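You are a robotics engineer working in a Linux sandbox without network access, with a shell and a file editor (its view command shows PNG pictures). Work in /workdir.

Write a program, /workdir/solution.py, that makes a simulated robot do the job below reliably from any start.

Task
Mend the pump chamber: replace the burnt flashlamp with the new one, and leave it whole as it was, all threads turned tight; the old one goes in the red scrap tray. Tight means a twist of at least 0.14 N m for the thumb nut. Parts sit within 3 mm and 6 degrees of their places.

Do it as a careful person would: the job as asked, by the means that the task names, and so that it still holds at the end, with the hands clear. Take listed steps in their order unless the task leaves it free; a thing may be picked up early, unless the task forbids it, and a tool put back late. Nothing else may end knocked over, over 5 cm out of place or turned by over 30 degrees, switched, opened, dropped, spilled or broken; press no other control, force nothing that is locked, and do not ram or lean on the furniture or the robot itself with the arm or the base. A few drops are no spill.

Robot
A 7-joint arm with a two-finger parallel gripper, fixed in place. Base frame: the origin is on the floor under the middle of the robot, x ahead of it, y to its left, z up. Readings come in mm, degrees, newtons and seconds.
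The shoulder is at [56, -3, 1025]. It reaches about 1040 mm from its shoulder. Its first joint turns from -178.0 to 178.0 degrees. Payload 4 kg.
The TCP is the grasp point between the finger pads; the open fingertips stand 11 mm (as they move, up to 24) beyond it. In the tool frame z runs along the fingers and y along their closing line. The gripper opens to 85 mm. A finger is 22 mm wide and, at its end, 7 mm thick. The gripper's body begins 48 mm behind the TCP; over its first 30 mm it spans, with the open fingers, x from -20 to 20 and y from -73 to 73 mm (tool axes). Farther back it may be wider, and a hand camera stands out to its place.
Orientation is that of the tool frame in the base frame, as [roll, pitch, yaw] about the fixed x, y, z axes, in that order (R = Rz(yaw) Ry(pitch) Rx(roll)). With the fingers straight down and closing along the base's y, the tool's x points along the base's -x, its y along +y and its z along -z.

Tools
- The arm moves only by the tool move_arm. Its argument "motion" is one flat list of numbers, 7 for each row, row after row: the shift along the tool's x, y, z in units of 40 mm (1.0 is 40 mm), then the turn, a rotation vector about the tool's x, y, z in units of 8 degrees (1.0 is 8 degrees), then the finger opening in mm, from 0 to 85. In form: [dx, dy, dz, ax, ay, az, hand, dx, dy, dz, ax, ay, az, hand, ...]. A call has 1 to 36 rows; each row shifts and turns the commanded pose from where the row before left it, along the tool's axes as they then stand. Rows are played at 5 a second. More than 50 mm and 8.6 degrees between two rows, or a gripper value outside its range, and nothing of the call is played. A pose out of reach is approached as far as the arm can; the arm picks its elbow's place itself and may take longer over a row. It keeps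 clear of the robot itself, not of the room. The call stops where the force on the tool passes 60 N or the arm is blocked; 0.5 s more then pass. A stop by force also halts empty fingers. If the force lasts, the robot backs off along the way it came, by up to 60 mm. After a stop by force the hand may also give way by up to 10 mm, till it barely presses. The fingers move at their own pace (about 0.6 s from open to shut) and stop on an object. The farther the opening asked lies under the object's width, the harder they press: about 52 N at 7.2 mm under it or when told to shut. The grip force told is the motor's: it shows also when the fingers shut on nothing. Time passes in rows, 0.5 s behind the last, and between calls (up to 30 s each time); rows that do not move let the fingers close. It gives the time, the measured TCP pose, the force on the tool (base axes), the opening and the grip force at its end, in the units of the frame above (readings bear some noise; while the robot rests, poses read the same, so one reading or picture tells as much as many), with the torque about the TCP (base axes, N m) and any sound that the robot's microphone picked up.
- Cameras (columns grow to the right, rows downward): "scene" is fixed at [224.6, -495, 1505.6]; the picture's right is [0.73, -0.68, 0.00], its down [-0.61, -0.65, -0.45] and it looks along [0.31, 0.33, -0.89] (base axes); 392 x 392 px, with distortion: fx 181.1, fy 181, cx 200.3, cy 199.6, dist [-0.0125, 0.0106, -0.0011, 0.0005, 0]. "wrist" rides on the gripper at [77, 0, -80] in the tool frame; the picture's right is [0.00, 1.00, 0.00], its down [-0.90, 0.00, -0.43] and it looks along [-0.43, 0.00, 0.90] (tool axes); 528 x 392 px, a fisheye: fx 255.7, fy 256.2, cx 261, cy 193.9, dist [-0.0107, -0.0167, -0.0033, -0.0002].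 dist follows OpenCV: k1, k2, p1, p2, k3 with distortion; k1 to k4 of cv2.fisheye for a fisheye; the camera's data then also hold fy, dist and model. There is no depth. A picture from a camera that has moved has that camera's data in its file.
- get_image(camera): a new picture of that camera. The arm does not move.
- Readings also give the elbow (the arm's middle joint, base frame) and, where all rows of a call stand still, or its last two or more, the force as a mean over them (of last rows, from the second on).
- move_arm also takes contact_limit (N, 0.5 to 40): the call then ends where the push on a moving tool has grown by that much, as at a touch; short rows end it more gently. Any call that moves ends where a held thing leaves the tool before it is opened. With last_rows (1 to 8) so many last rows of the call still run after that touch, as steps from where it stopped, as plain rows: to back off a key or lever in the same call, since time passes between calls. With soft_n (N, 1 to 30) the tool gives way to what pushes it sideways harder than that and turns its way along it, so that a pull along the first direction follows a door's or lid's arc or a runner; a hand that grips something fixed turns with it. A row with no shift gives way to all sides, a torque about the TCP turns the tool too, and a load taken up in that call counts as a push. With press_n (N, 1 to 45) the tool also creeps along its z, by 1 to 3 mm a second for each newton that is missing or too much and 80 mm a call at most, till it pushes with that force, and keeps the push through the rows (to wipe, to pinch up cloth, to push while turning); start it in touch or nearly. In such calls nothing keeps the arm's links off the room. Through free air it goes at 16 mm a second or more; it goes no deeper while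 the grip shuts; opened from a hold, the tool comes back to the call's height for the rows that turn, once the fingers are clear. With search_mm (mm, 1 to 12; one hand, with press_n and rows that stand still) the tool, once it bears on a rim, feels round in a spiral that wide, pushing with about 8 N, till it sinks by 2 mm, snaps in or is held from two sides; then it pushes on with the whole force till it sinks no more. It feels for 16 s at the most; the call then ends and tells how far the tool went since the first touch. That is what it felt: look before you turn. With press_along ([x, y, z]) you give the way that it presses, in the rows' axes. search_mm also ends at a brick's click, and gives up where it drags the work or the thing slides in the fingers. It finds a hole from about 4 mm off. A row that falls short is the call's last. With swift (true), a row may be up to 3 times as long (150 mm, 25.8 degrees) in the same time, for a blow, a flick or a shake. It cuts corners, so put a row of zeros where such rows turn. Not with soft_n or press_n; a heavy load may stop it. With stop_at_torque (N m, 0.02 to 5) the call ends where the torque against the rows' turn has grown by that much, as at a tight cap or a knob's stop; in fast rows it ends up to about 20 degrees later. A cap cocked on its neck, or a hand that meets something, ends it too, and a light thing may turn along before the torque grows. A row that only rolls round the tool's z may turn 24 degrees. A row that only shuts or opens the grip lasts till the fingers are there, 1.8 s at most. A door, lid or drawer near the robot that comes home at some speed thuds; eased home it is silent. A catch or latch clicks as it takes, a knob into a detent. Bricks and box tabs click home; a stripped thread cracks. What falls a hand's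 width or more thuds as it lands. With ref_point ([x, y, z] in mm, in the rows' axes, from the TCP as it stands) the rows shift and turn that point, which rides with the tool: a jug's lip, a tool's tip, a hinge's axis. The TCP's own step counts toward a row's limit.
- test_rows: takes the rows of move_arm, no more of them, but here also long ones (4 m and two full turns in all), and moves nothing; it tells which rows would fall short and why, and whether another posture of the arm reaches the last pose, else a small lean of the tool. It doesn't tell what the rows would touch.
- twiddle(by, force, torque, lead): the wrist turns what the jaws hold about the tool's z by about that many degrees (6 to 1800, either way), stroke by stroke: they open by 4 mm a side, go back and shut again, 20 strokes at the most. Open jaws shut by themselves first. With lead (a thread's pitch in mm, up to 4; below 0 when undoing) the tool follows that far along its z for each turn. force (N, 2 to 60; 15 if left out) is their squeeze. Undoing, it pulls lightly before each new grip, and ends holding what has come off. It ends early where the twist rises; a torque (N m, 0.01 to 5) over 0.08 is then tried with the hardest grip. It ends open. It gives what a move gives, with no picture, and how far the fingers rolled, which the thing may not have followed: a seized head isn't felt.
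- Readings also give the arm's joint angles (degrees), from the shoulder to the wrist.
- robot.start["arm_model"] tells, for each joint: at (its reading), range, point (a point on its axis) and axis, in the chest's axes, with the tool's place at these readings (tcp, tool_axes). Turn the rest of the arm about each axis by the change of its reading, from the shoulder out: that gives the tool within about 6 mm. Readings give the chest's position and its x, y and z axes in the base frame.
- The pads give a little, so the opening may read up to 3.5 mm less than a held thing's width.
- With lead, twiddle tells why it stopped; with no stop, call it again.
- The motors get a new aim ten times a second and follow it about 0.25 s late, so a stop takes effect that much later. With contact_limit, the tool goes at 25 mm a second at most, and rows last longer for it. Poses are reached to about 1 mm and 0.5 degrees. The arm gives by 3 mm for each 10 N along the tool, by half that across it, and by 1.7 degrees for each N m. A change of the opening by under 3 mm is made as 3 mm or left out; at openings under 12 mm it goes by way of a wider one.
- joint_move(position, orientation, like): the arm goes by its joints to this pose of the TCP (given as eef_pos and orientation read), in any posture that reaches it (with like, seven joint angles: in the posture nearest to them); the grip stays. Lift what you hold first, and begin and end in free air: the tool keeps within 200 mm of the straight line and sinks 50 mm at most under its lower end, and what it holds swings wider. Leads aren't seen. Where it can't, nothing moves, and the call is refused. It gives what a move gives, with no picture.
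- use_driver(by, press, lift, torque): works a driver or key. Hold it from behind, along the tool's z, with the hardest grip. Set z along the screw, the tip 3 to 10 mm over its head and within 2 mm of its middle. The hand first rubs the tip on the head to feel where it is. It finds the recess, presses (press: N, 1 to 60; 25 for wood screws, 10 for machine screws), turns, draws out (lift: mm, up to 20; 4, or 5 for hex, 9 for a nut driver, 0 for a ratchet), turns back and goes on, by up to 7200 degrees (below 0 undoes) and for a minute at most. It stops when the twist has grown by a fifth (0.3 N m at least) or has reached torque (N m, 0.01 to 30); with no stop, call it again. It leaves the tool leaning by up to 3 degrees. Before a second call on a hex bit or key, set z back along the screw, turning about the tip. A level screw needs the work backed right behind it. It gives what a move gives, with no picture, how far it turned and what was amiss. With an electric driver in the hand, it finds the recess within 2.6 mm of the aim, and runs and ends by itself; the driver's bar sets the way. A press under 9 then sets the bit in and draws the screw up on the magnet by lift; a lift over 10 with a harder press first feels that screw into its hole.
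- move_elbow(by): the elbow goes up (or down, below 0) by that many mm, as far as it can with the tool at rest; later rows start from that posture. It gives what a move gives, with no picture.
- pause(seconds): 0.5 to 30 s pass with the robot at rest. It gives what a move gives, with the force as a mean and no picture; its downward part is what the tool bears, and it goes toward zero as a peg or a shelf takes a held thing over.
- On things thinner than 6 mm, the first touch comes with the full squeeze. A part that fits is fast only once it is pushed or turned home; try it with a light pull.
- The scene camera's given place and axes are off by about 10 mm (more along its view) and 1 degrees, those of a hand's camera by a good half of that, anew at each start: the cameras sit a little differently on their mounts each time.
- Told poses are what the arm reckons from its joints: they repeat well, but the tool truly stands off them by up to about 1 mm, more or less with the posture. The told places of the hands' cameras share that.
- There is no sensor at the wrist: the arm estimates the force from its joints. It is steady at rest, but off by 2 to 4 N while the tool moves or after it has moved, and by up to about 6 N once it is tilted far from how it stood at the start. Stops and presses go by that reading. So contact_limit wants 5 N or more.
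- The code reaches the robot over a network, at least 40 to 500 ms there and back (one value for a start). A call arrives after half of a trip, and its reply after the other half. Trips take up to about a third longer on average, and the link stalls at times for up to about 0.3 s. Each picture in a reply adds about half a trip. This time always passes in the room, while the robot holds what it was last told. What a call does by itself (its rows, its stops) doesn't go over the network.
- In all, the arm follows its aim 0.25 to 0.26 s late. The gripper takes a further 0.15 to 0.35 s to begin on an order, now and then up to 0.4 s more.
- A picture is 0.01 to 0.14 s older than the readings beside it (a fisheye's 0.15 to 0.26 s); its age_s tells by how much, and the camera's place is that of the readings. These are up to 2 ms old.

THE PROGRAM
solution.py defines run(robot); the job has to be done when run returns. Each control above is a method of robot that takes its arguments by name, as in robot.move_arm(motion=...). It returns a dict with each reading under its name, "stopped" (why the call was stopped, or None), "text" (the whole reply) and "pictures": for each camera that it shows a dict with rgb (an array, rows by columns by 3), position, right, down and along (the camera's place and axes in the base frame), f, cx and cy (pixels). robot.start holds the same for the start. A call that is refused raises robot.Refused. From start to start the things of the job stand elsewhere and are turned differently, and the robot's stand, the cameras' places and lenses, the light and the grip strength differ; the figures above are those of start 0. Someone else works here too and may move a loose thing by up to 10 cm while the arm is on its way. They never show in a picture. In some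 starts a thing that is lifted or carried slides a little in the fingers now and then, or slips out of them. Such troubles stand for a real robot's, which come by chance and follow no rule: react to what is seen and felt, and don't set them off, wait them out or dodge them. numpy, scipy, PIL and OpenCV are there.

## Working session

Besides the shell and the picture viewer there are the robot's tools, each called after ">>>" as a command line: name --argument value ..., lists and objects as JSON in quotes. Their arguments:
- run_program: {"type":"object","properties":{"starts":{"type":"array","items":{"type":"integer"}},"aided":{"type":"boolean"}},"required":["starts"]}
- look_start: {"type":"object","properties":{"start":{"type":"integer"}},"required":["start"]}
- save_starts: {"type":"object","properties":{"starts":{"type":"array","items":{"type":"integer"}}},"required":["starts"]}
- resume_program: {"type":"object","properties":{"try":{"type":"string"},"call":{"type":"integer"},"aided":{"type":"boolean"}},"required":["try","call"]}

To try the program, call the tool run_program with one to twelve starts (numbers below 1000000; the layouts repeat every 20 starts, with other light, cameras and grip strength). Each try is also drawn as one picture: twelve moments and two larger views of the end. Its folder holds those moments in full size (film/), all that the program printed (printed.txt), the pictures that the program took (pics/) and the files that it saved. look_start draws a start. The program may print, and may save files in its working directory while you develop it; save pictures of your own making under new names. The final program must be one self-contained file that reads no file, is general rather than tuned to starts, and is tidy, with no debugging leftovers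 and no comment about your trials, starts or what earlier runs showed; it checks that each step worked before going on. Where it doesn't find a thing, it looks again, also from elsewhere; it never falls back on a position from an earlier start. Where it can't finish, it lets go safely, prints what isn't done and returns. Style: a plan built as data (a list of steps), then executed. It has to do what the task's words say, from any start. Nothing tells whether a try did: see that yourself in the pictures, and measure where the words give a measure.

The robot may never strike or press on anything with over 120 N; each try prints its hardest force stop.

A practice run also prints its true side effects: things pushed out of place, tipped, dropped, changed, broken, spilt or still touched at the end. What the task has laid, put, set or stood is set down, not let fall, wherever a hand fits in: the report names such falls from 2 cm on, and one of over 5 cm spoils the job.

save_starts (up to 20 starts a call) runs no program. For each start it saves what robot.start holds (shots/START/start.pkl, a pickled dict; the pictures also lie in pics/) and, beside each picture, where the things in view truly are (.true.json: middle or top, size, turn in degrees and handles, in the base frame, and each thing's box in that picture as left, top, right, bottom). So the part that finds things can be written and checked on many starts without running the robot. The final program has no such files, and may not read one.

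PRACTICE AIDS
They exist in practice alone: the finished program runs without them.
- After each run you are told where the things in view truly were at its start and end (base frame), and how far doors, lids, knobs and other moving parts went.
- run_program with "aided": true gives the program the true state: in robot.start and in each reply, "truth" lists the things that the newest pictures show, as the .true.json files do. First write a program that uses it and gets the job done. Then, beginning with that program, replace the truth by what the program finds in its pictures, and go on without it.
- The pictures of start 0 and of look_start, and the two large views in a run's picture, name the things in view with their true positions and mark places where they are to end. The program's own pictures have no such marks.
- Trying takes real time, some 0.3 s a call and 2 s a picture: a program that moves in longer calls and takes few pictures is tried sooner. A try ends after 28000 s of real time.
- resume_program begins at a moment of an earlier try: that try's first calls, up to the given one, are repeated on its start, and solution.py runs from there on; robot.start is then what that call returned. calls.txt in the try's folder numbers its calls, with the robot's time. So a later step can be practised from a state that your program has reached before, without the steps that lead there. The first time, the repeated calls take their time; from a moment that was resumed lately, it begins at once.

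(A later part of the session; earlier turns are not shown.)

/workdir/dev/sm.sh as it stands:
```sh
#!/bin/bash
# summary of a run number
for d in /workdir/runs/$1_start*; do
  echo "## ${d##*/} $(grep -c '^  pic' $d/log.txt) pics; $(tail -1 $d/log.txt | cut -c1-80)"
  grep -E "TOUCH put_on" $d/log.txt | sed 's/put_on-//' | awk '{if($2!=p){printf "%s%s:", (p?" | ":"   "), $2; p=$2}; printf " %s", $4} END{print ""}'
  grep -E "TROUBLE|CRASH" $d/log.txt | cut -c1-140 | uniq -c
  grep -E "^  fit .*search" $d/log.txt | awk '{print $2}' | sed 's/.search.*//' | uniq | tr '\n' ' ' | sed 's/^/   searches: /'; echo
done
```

>>> run_program --starts '[79,124,125,77,128,129,130,131,132,133,134,135]' --aided true

```text
start 79: the program ran to its end; ended at 1406 s after 386 calls; force stops 0; side effects: none; picture: runs/019_start79/film.png
truly, at the start (base frame, mm): new flashlamp middle [423.0, -255.0, 926.0], turned -101.0 degrees; chamber cover middle [560.0, 40.0, 950.0], turned -90.0 degrees; thumb nut middle [560.0, 139.0, 984.0], turned -90.0 degrees; thumb nut middle [560.0, -59.0, 984.0], turned -90.0 degrees; red scrap tray top [568.0, -242.0, 904.0], turned -82.0 degrees; lamp rest middle [423.0, -255.0, 914.0], turned -101.0 degrees; scrap tray middle [568.0, -242.0, 911.0], turned -82.0 degrees; long steel post middle [670.0, -140.0, 952.0], turned -90.0 degrees; laser safety glasses middle [722.0, 20.0, 925.0], turned -80.0 degrees
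truly, at the end (base frame, mm): chamber cover middle [560.0, 41.0, 950.0], turned -90.0 degrees; thumb nut middle [560.0, 139.0, 984.0], turned 79.0 degrees; thumb nut middle [560.0, -59.0, 984.0], turned 77.0 degrees; burnt flashlamp middle [568.0, -241.0, 910.0], turned -82.0 degrees; red scrap tray top [568.0, -242.0, 904.0], turned -82.0 degrees; lamp rest middle [423.0, -255.0, 914.0], turned -101.0 degrees; laser safety glasses middle [722.0, 20.0, 925.0], turned -80.0 degrees; long steel post middle [670.0, -140.0, 952.0], turned -90.0 degrees; scrap tray middle [568.0, -242.0, 911.0], turned -82.0 degrees
truly, parts that move: laser power knob turns from 0 (shut) to 270 (open) degrees: 135 at the start, 135 to 135 on the way, 135 at the end; laser switch turns from 0 (shut) to 90 (open) degrees: 0 at the start, 0 to 0 on the way, 0 at the end; post holder thumbscrew turns from 0 (shut) to 360 (open) degrees: 0 at the start, 0 to 0 on the way, 0 at the end; filter wheel turns from 0 (shut) to 270 (open) degrees: 0 at the start, 0 to 0 on the way, 0 at the end
The flashlamp is replaced, the chamber is whole and the burnt lamp lies in the scrap tray.

start 124: the program ran to its end; ended at 1676 s after 491 calls; force stops 0; side effects: none; picture: runs/019_start124/film.png
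truly, at the start (base frame, mm): new flashlamp middle [473.0, -331.0, 926.0], turned -100.0 degrees; chamber cover middle [610.0, -10.0, 950.0], turned -90.0 degrees; thumb nut middle [610.0, 89.0, 984.0], turned -90.0 degrees; red scrap tray top [632.0, -306.0, 904.0], turned -96.0 degrees; lamp rest middle [473.0, -331.0, 914.0], turned -100.0 degrees; scrap tray middle [632.0, -306.0, 911.0], turned -96.0 degrees; long steel post middle [720.0, -190.0, 952.0], turned -90.0 degrees
truly, at the end (base frame, mm): chamber cover middle [610.0, -10.0, 950.0], turned -90.0 degrees; thumb nut middle [610.0, 89.0, 984.0], turned 79.0 degrees; thumb nut middle [610.0, -109.0, 984.0], turned 73.0 degrees; burnt flashlamp middle [633.0, -307.0, 910.0], turned -96.0 degrees; red scrap tray top [632.0, -306.0, 904.0], turned -96.0 degrees; laser safety glasses middle [772.0, -30.0, 925.0], turned -80.0 degrees; lamp rest middle [473.0, -331.0, 914.0], turned -100.0 degrees; long steel post middle [720.0, -190.0, 952.0], turned -90.0 degrees; scrap tray middle [632.0, -306.0, 911.0], turned -96.0 degrees
truly, parts that move: laser power knob turns from 0 (shut) to 270 (open) degrees: 135 at the start, 135 to 135 on the way, 135 at the end; laser switch turns from 0 (shut) to 90 (open) degrees: 0 at the start, 0 to 0 on the way, 0 at the end; filter wheel turns from 0 (shut) to 270 (open) degrees: 0 at the start, 0 to 0 on the way, 0 at the end; post holder thumbscrew turns from 0 (shut) to 360 (open) degrees: 0 at the start, 0 to 0 on the way, 0 at the end
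The flashlamp is replaced, the chamber is whole and the burnt lamp lies in the scrap tray.

start 125: the program ran to its end; ended at 1454 s after 359 calls; force stops 0; side effects: none; picture: runs/019_start125/film.png
truly, at the start (base frame, mm): new flashlamp middle [549.0, -338.0, 926.0], turned -92.0 degrees; chamber cover middle [660.0, -60.0, 950.0], turned -90.0 degrees; thumb nut middle [660.0, 39.0, 984.0], turned -90.0 degrees; thumb nut middle [660.0, -159.0, 984.0], turned -90.0 degrees; red scrap tray top [682.0, -372.0, 904.0], turned -76.0 degrees; lamp rest middle [549.0, -338.0, 914.0], turned -92.0 degrees
truly, at the end (base frame, mm): chamber cover middle [660.0, -60.0, 950.0], turned -90.0 degrees; thumb nut middle [660.0, 39.0, 984.0], turned 77.0 degrees; thumb nut middle [660.0, -159.0, 984.0], turned 64.0 degrees; burnt flashlamp middle [686.0, -371.0, 910.0], turned -77.0 degrees; red scrap tray top [682.0, -372.0, 904.0], turned -76.0 degrees; lamp rest middle [549.0, -338.0, 914.0], turned -92.0 degrees; laser safety glasses middle [822.0, -80.0, 925.0], turned -80.0 degrees; long steel post middle [770.0, -240.0, 952.0], turned -90.0 degrees
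truly, parts that move: laser power knob turns from 0 (shut) to 270 (open) degrees: 135 at the start, 135 to 135 on the way, 135 at the end; laser switch turns from 0 (shut) to 90 (open) degrees: 0 at the start, 0 to 0 on the way, 0 at the end; filter wheel turns from 0 (shut) to 270 (open) degrees: 0 at the start, 0 to 0 on the way, 0 at the end; post holder thumbscrew turns from 0 (shut) to 360 (open) degrees: 0 at the start, 0 to 0 on the way, 0 at the end
The flashlamp is replaced, the chamber is whole and the burnt lamp lies in the scrap tray.

start 77: the program ran to its end; ended at 1374 s after 399 calls; force stops 0; side effects: none; picture: runs/019_start77/film.png
truly, at the start (base frame, mm): new flashlamp middle [520.0, -269.0, 926.0], turned -90.0 degrees; chamber cover middle [660.0, -10.0, 950.0], turned -90.0 degrees; thumb nut middle [660.0, 89.0, 984.0], turned -90.0 degrees; thumb nut middle [660.0, -109.0, 984.0], turned -90.0 degrees; red scrap tray top [642.0, -285.0, 904.0], turned -109.0 degrees; lamp rest middle [520.0, -269.0, 914.0], turned -90.0 degrees; scrap tray middle [642.0, -285.0, 911.0], turned -109.0 degrees
truly, at the end (base frame, mm): chamber cover middle [661.0, -9.0, 950.0], turned -90.0 degrees; thumb nut middle [660.0, 89.0, 984.0], turned 78.0 degrees; thumb nut middle [660.0, -109.0, 984.0], turned 71.0 degrees; burnt flashlamp middle [643.0, -284.0, 910.0], turned -109.0 degrees; red scrap tray top [642.0, -285.0, 904.0], turned -109.0 degrees; lamp rest middle [521.0, -269.0, 914.0], turned -90.0 degrees; laser safety glasses middle [822.0, -30.0, 925.0], turned -80.0 degrees; scrap tray middle [642.0, -285.0, 911.0], turned -109.0 degrees; long steel post middle [770.0, -190.0, 952.0], turned -90.0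 degrees
truly, parts that move: laser power knob turns from 0 (shut) to 270 (open) degrees: 135 at the start, 135 to 135 on the way, 135 at the end; laser switch turns from 0 (shut) to 90 (open) degrees: 0 at the start, 0 to 0 on the way, 0 at the end; post holder thumbscrew turns from 0 (shut) to 360 (open) degrees: 0 at the start, 0 to 0 on the way, 0 at the end
The flashlamp is replaced, the chamber is whole and the burnt lamp lies in the scrap tray.

start 128: the program ran to its end; ended at 1296 s after 355 calls; force stops 0; side effects: none; picture: runs/019_start128/film.png
truly, at the start (base frame, mm): new flashlamp middle [403.0, -289.0, 926.0], turned -95.0 degrees; chamber cover middle [510.0, -10.0, 950.0], turned -90.0 degrees; thumb nut middle [510.0, 89.0, 984.0], turned -90.0 degrees; thumb nut middle [510.0, -109.0, 984.0], turned -90.0 degrees; red scrap tray top [531.0, -298.0, 904.0], turned -96.0 degrees; laser safety glasses middle [672.0, -30.0, 925.0], turned -80.0 degrees
truly, at the end (base frame, mm): chamber cover middle [510.0, -10.0, 950.0], turned -90.0 degrees; thumb nut middle [510.0, 89.0, 984.0], turned 77.0 degrees; thumb nut middle [510.0, -109.0, 984.0], turned 62.0 degrees; burnt flashlamp middle [533.0, -297.0, 910.0], turned -96.0 degrees; red scrap tray top [531.0, -298.0, 904.0], turned -96.0 degrees; lamp rest middle [401.0, -289.0, 914.0], turned -95.0 degrees; laser safety glasses middle [672.0, -30.0, 925.0], turned -80.0 degrees; long steel post middle [620.0, -190.0, 952.0], turned -90.0 degrees; scrap tray middle [531.0, -298.0, 911.0], turned -96.0 degrees
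truly, parts that move: laser power knob turns from 0 (shut) to 270 (open) degrees: 135 at the start, 135 to 135 on the way, 135 at the end; laser switch turns from 0 (shut) to 90 (open) degrees: 0 at the start, 0 to 0 on the way, 0 at the end; filter wheel turns from 0 (shut) to 270 (open) degrees: 0 at the start, 0 to 0 on the way, 0 at the end; post holder thumbscrew turns from 0 (shut) to 360 (open) degrees: 0 at the start, 0 to 0 on the way, 0 at the end
The flashlamp is replaced, the chamber is whole and the burnt lamp lies in the scrap tray.

start 129: the program ran to its end; ended at 1507 s after 364 calls; force stops 0; side effects: none; picture: runs/019_start129/film.png
truly, at the start (base frame, mm): new flashlamp middle [513.0, -391.0, 926.0], turned -102.0 degrees; chamber cover middle [660.0, -110.0, 950.0], turned -90.0 degrees; thumb nut middle [660.0, -11.0, 984.0], turned -90.0 degrees; red scrap tray top [687.0, -373.0, 904.0], turned -99.0 degrees; lamp rest middle [513.0, -391.0, 914.0], turned -102.0 degrees
truly, at the end (base frame, mm): chamber cover middle [660.0, -111.0, 950.0], turned -90.0 degrees; thumb nut middle [660.0, -11.0, 984.0], turned 79.0 degrees; thumb nut middle [660.0, -209.0, 984.0], turned 69.0 degrees; burnt flashlamp middle [686.0, -373.0, 910.0], turned -99.0 degrees; red scrap tray top [687.0, -373.0, 904.0], turned -99.0 degrees; lamp rest middle [513.0, -391.0, 914.0], turned -102.0 degrees; laser safety glasses middle [822.0, -130.0, 925.0], turned -80.0 degrees; long steel post middle [770.0, -290.0, 952.0], turned -90.0 degrees; scrap tray middle [687.0, -373.0, 911.0], turned -99.0 degrees
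truly, parts that move: laser power knob turns from 0 (shut) to 270 (open) degrees: 135 at the start, 135 to 135 on the way, 135 at the end; laser switch turns from 0 (shut) to 90 (open) degrees: 0 at the start, 0 to 0 on the way, 0 at the end; post holder thumbscrew turns from 0 (shut) to 360 (open) degrees: 0 at the start, 0 to 0 on the way, 0 at the end
The flashlamp is replaced, the chamber is whole and the burnt lamp lies in the scrap tray.

start 130: the program ran to its end; ended at 1084 s after 340 calls; force stops 0; side effects: none; picture: runs/019_start130/film.png
truly, at the start (base frame, mm): new flashlamp middle [484.0, -289.0, 926.0], turned -65.0 degrees; chamber cover middle [560.0, -10.0, 950.0], turned -90.0 degrees; thumb nut middle [560.0, 89.0, 984.0], turned -90.0 degrees; thumb nut middle [560.0, -109.0, 984.0], turned -90.0 degrees; red scrap tray top [432.0, -18.0, 905.0], turned -91.0 degrees; scrap tray middle [432.0, -18.0, 912.0], turned -91.0 degrees; laser safety glasses middle [722.0, -30.0, 925.0], turned -80.0 degrees
truly, at the end (base frame, mm): new flashlamp middle [559.0, -11.0, 954.0], turned -91.0 degrees; reflector hood middle [394.0, -179.0, 921.0], turned -90.0 degrees; chamber cover middle [401.0, -372.0, 924.0], turned -90.0 degrees; contact clip middle [493.0, -150.0, 915.0], turned -90.0 degrees; thumb nut middle [555.0, -219.0, 910.0], turned 90.0 degrees; contact clip middle [500.0, -183.0, 914.0], turned -90.0 degrees; thumb nut middle [555.0, -180.0, 910.0], turned 92.0 degrees; burnt flashlamp middle [434.0, -18.0, 911.0], turned -91.0 degrees; red scrap tray top [432.0, -18.0, 905.0], turned -91.0 degrees; scrap tray middle [432.0, -18.0, 912.0], turned -91.0 degrees; lamp rest middle [484.0,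 -289.0, 914.0], turned -65.0 degrees; laser safety glasses middle [722.0, -30.0, 925.0], turned -80.0 degrees; long steel post middle [670.0, -190.0, 952.0], turned -90.0 degrees
truly, parts that move: laser power knob turns from 0 (shut) to 270 (open) degrees: 135 at the start, 135 to 135 on the way, 135 at the end; laser switch turns from 0 (shut) to 90 (open) degrees: 0 at the start, 0 to 0 on the way, 0 at the end; filter wheel turns from 0 (shut) to 270 (open) degrees: 0 at the start, 0 to 0 on the way, 0 at the end; post holder thumbscrew turns from 0 (shut) to 360 (open) degrees: 0 at the start, 0 to 0 on the way, 0 at the end
Stopped, as the new lamp is nowhere to be seen. Not done: lay the new lamp in the chamber; snap on the right clip; snap on the left clip; put on the hood; put on the cover; screw the left nut tight; screw the right nut tight; see that the burnt lamp is still in the tray; take the hand away

start 131: the program ran to its end; ended at 1716 s after 528 calls; force stops 0; side effects: none; picture: runs/019_start131/film.png
truly, at the start (base frame, mm): new flashlamp middle [536.0, -306.0, 926.0], turned -107.0 degrees; chamber cover middle [660.0, -10.0, 950.0], turned -90.0 degrees; thumb nut middle [660.0, 89.0, 984.0], turned -90.0 degrees; thumb nut middle [660.0, -109.0, 984.0], turned -90.0 degrees; red scrap tray top [685.0, -301.0, 904.0], turned -87.0 degrees
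truly, at the end (base frame, mm): chamber cover middle [660.0, -10.0, 950.0], turned -90.0 degrees; thumb nut middle [660.0, 89.0, 984.0], turned 76.0 degrees; thumb nut middle [660.0, -109.0, 984.0], turned 72.0 degrees; burnt flashlamp middle [684.0, -301.0, 910.0], turned -86.0 degrees; red scrap tray top [685.0, -301.0, 904.0], turned -87.0 degrees; lamp rest middle [536.0, -306.0, 914.0], turned -107.0 degrees; laser safety glasses middle [822.0, -30.0, 925.0], turned -80.0 degrees; long steel post middle [770.0, -190.0, 952.0], turned -90.0 degrees; scrap tray middle [685.0, -301.0, 911.0], turned -87.0 degrees
truly, parts that move: laser power knob turns from 0 (shut) to 270 (open) degrees: 135 at the start, 135 to 135 on the way, 135 at the end; laser switch turns from 0 (shut) to 90 (open) degrees: 0 at the start, 0 to 0 on the way, 0 at the end; filter wheel turns from 0 (shut) to 270 (open) degrees: 0 at the start, 0 to 0 on the way, 0 at the end; polariser lever turns from 0 (shut) to 90 (open) degrees: 0 at the start, 0 to 0 on the way, 0 at the end; post holder thumbscrew turns from 0 (shut) to 360 (open) degrees: 0 at the start, 0 to 0 on the way, 0 at the end
The flashlamp is replaced, the chamber is whole and the burnt lamp lies in the scrap tray.

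start 132: the program ran to its end; ended at 1805 s after 551 calls; force stops 0; side effects: none; picture: runs/019_start132/film.png
truly, at the start (base frame, mm): new flashlamp middle [533.0, -176.0, 926.0], turned -84.0 degrees; chamber cover middle [660.0, 90.0, 950.0], turned -90.0 degrees; thumb nut middle [660.0, 189.0, 984.0], turned -90.0 degrees; thumb nut middle [660.0, -9.0, 984.0], turned -90.0 degrees; red scrap tray top [671.0, -185.0, 904.0], turned -91.0 degrees; lamp rest middle [533.0, -176.0, 914.0], turned -84.0 degrees; scrap tray middle [671.0, -185.0, 911.0], turned -91.0 degrees
truly, at the end (base frame, mm): chamber cover middle [660.0, 90.0, 950.0], turned -90.0 degrees; thumb nut middle [660.0, 189.0, 984.0], turned 70.0 degrees; thumb nut middle [660.0, -9.0, 984.0], turned 70.0 degrees; burnt flashlamp middle [670.0, -186.0, 910.0], turned -91.0 degrees; red scrap tray top [671.0, -185.0, 904.0], turned -91.0 degrees; lamp rest middle [533.0, -176.0, 914.0], turned -84.0 degrees; laser safety glasses middle [822.0, 70.0, 925.0], turned -80.0 degrees; long steel post middle [770.0, -90.0, 952.0], turned -90.0 degrees; scrap tray middle [671.0, -185.0, 911.0], turned -91.0 degrees
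truly, parts that move: laser power knob turns from 0 (shut) to 270 (open) degrees: 135 at the start, 135 to 135 on the way, 135 at the end; laser switch turns from 0 (shut) to 90 (open) degrees: 0 at the start, 0 to 0 on the way, 0 at the end; filter wheel turns from 0 (shut) to 270 (open) degrees: 0 at the start, 0 to 0 on the way, 0 at the end; post holder thumbscrew turns from 0 (shut) to 360 (open) degrees: 0 at the start, 0 to 0 on the way, 0 at the end
The flashlamp is replaced, the chamber is whole and the burnt lamp lies in the scrap tray.

start 133: the program ran to its end; ended at 1416 s after 382 calls; force stops 0; side effects: none; picture: runs/019_start133/film.png
truly, at the start (base frame, mm): new flashlamp middle [419.0, -366.0, 926.0], turned -95.0 degrees; chamber cover middle [560.0, -110.0, 950.0], turned -90.0 degrees; thumb nut middle [560.0, -11.0, 984.0], turned -90.0 degrees; thumb nut middle [560.0, -209.0, 984.0], turned -90.0 degrees; red scrap tray top [588.0, -405.0, 904.0], turned -91.0 degrees
truly, at the end (base frame, mm): chamber cover middle [560.0, -110.0, 950.0], turned -90.0 degrees; thumb nut middle [560.0, -11.0, 984.0], turned 79.0 degrees; thumb nut middle [560.0, -209.0, 984.0], turned 68.0 degrees; burnt flashlamp middle [590.0, -404.0, 910.0], turned -91.0 degrees; red scrap tray top [588.0, -405.0, 904.0], turned -91.0 degrees; lamp rest middle [419.0, -366.0, 914.0], turned -95.0 degrees; laser safety glasses middle [722.0, -130.0, 925.0], turned -80.0 degrees; long steel post middle [670.0, -290.0, 952.0], turned -90.0 degrees
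truly, parts that move: laser power knob turns from 0 (shut) to 270 (open) degrees: 135 at the start, 135 to 135 on the way, 135 at the end; laser switch turns from 0 (shut) to 90 (open) degrees: 0 at the start, 0 to 0 on the way, 0 at the end; filter wheel turns from 0 (shut) to 270 (open) degrees: 0 at the start, 0 to 0 on the way, 0 at the end; post holder thumbscrew turns from 0 (shut) to 360 (open) degrees: 0 at the start, 0 to 0 on the way, 0 at the end
The flashlamp is replaced, the chamber is whole and the burnt lamp lies in the scrap tray.

start 134: the program ran to its end; ended at 1323 s after 362 calls; force stops 0; side effects: none; picture: runs/019_start134/film.png
truly, at the start (base frame, mm): new flashlamp middle [388.0, -261.0, 926.0], turned -93.0 degrees; chamber cover middle [510.0, 40.0, 950.0], turned -90.0 degrees; thumb nut middle [510.0, 139.0, 984.0], turned -90.0 degrees; thumb nut middle [510.0, -59.0, 984.0], turned -90.0 degrees; red scrap tray top [516.0, -276.0, 904.0], turned -71.0 degrees; lamp rest middle [388.0, -261.0, 914.0], turned -93.0 degrees; scrap tray middle [516.0, -276.0, 911.0], turned -71.0 degrees; long steel post middle [620.0, -140.0, 952.0], turned -90.0 degrees; red glass filter middle [700.0, -306.0, 931.0], turned -90.0 degrees; grey glass filter middle [700.0, -271.0, 931.0], turned -90.0 degrees; blue glass filter middle [700.0, -341.0, 931.0], turned -90.0 degrees; short steel post middle [690.0, -180.0, 940.0], turned -90.0 degrees; filter rack middle [700.0, -300.0, 913.0], turned -90.0 degrees; beam viewing card middle [620.0, -530.0, 901.0], turned -82.0 degrees
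truly, at the end (base frame, mm): chamber cover middle [511.0, 40.0, 950.0], turned -90.0 degrees; thumb nut middle [510.0, 139.0, 984.0], turned 84.0 degrees; thumb nut middle [510.0, -59.0, 984.0], turned 70.0 degrees; burnt flashlamp middle [516.0, -275.0, 910.0], turned -71.0 degrees; red scrap tray top [516.0, -276.0, 904.0], turned -71.0 degrees; lamp rest middle [389.0, -261.0, 914.0], turned -93.0 degrees; laser safety glasses middle [672.0, 20.0, 925.0], turned -80.0 degrees; long steel post middle [620.0, -140.0, 952.0], turned -90.0 degrees; scrap tray middle [516.0, -276.0, 911.0], turned -71.0 degrees
truly, parts that move: laser power knob turns from 0 (shut) to 270 (open) degrees: 135 at the start, 135 to 135 on the way, 135 at the end; laser switch turns from 0 (shut) to 90 (open) degrees: 0 at the start, 0 to 0 on the way, 0 at the end; post holder thumbscrew turns from 0 (shut) to 360 (open) degrees: 0 at the start, 0 to 0 on the way, 0 at the end; filter wheel turns from 0 (shut) to 270 (open) degrees: 0 at the start, 0 to 0 on the way, 0 at the end
The flashlamp is replaced, the chamber is whole and the burnt lamp lies in the scrap tray.

start 135: the program ran to its end; ended at 1501 s after 403 calls; force stops 0; side effects: none; picture: runs/019_start135/film.png
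truly, at the start (base frame, mm): new flashlamp middle [320.0, -201.0, 926.0], turned -86.0 degrees; chamber cover middle [460.0, 90.0, 950.0], turned -90.0 degrees; thumb nut middle [460.0, 189.0, 984.0], turned -90.0 degrees; thumb nut middle [460.0, -9.0, 984.0], turned -90.0 degrees; red scrap tray top [483.0, -202.0, 904.0], turned 81.0 degrees; lamp rest middle [320.0, -201.0, 914.0], turned -86.0 degrees; long steel post middle [570.0, -90.0, 952.0], turned -90.0 degrees; scrap tray middle [483.0, -202.0, 911.0], turned 81.0 degrees; laser safety glasses middle [622.0, 70.0, 925.0], turned -80.0 degrees; short steel post middle [640.0, -130.0, 940.0], turned -90.0 degrees; grey glass filter middle [650.0, -221.0, 931.0], turned -90.0 degrees; red glass filter middle [650.0, -256.0, 931.0], turned -90.0 degrees; filter rack middle [650.0, -250.0, 913.0], turned -90.0 degrees; blue glass filter middle [650.0, -291.0, 931.0], turned -90.0 degrees
truly, at the end (base frame, mm): chamber cover middle [460.0, 89.0, 950.0], turned -90.0 degrees; thumb nut middle [460.0, 189.0, 984.0], turned 75.0 degrees; thumb nut middle [460.0, -9.0, 984.0], turned 63.0 degrees; burnt flashlamp middle [483.0, -202.0, 910.0], turned -98.0 degrees; red scrap tray top [483.0, -202.0, 904.0], turned 81.0 degrees; laser safety glasses middle [622.0, 70.0, 925.0], turned -80.0 degrees; lamp rest middle [320.0, -201.0, 914.0], turned -86.0 degrees; long steel post middle [570.0, -90.0, 952.0], turned -90.0 degrees; scrap tray middle [483.0, -202.0, 911.0], turned 81.0 degrees
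truly, parts that move: laser power knob turns from 0 (shut) to 270 (open) degrees: 135 at the start, 135 to 135 on the way, 135 at the end; laser switch turns from 0 (shut) to 90 (open) degrees: 0 at the start, 0 to 0 on the way, 0 at the end; post holder thumbscrew turns from 0 (shut) to 360 (open) degrees: 0 at the start, 0 to 0 on the way, 0 at the end
The flashlamp is replaced, the chamber is whole and the burnt lamp lies in the scrap tray.
```

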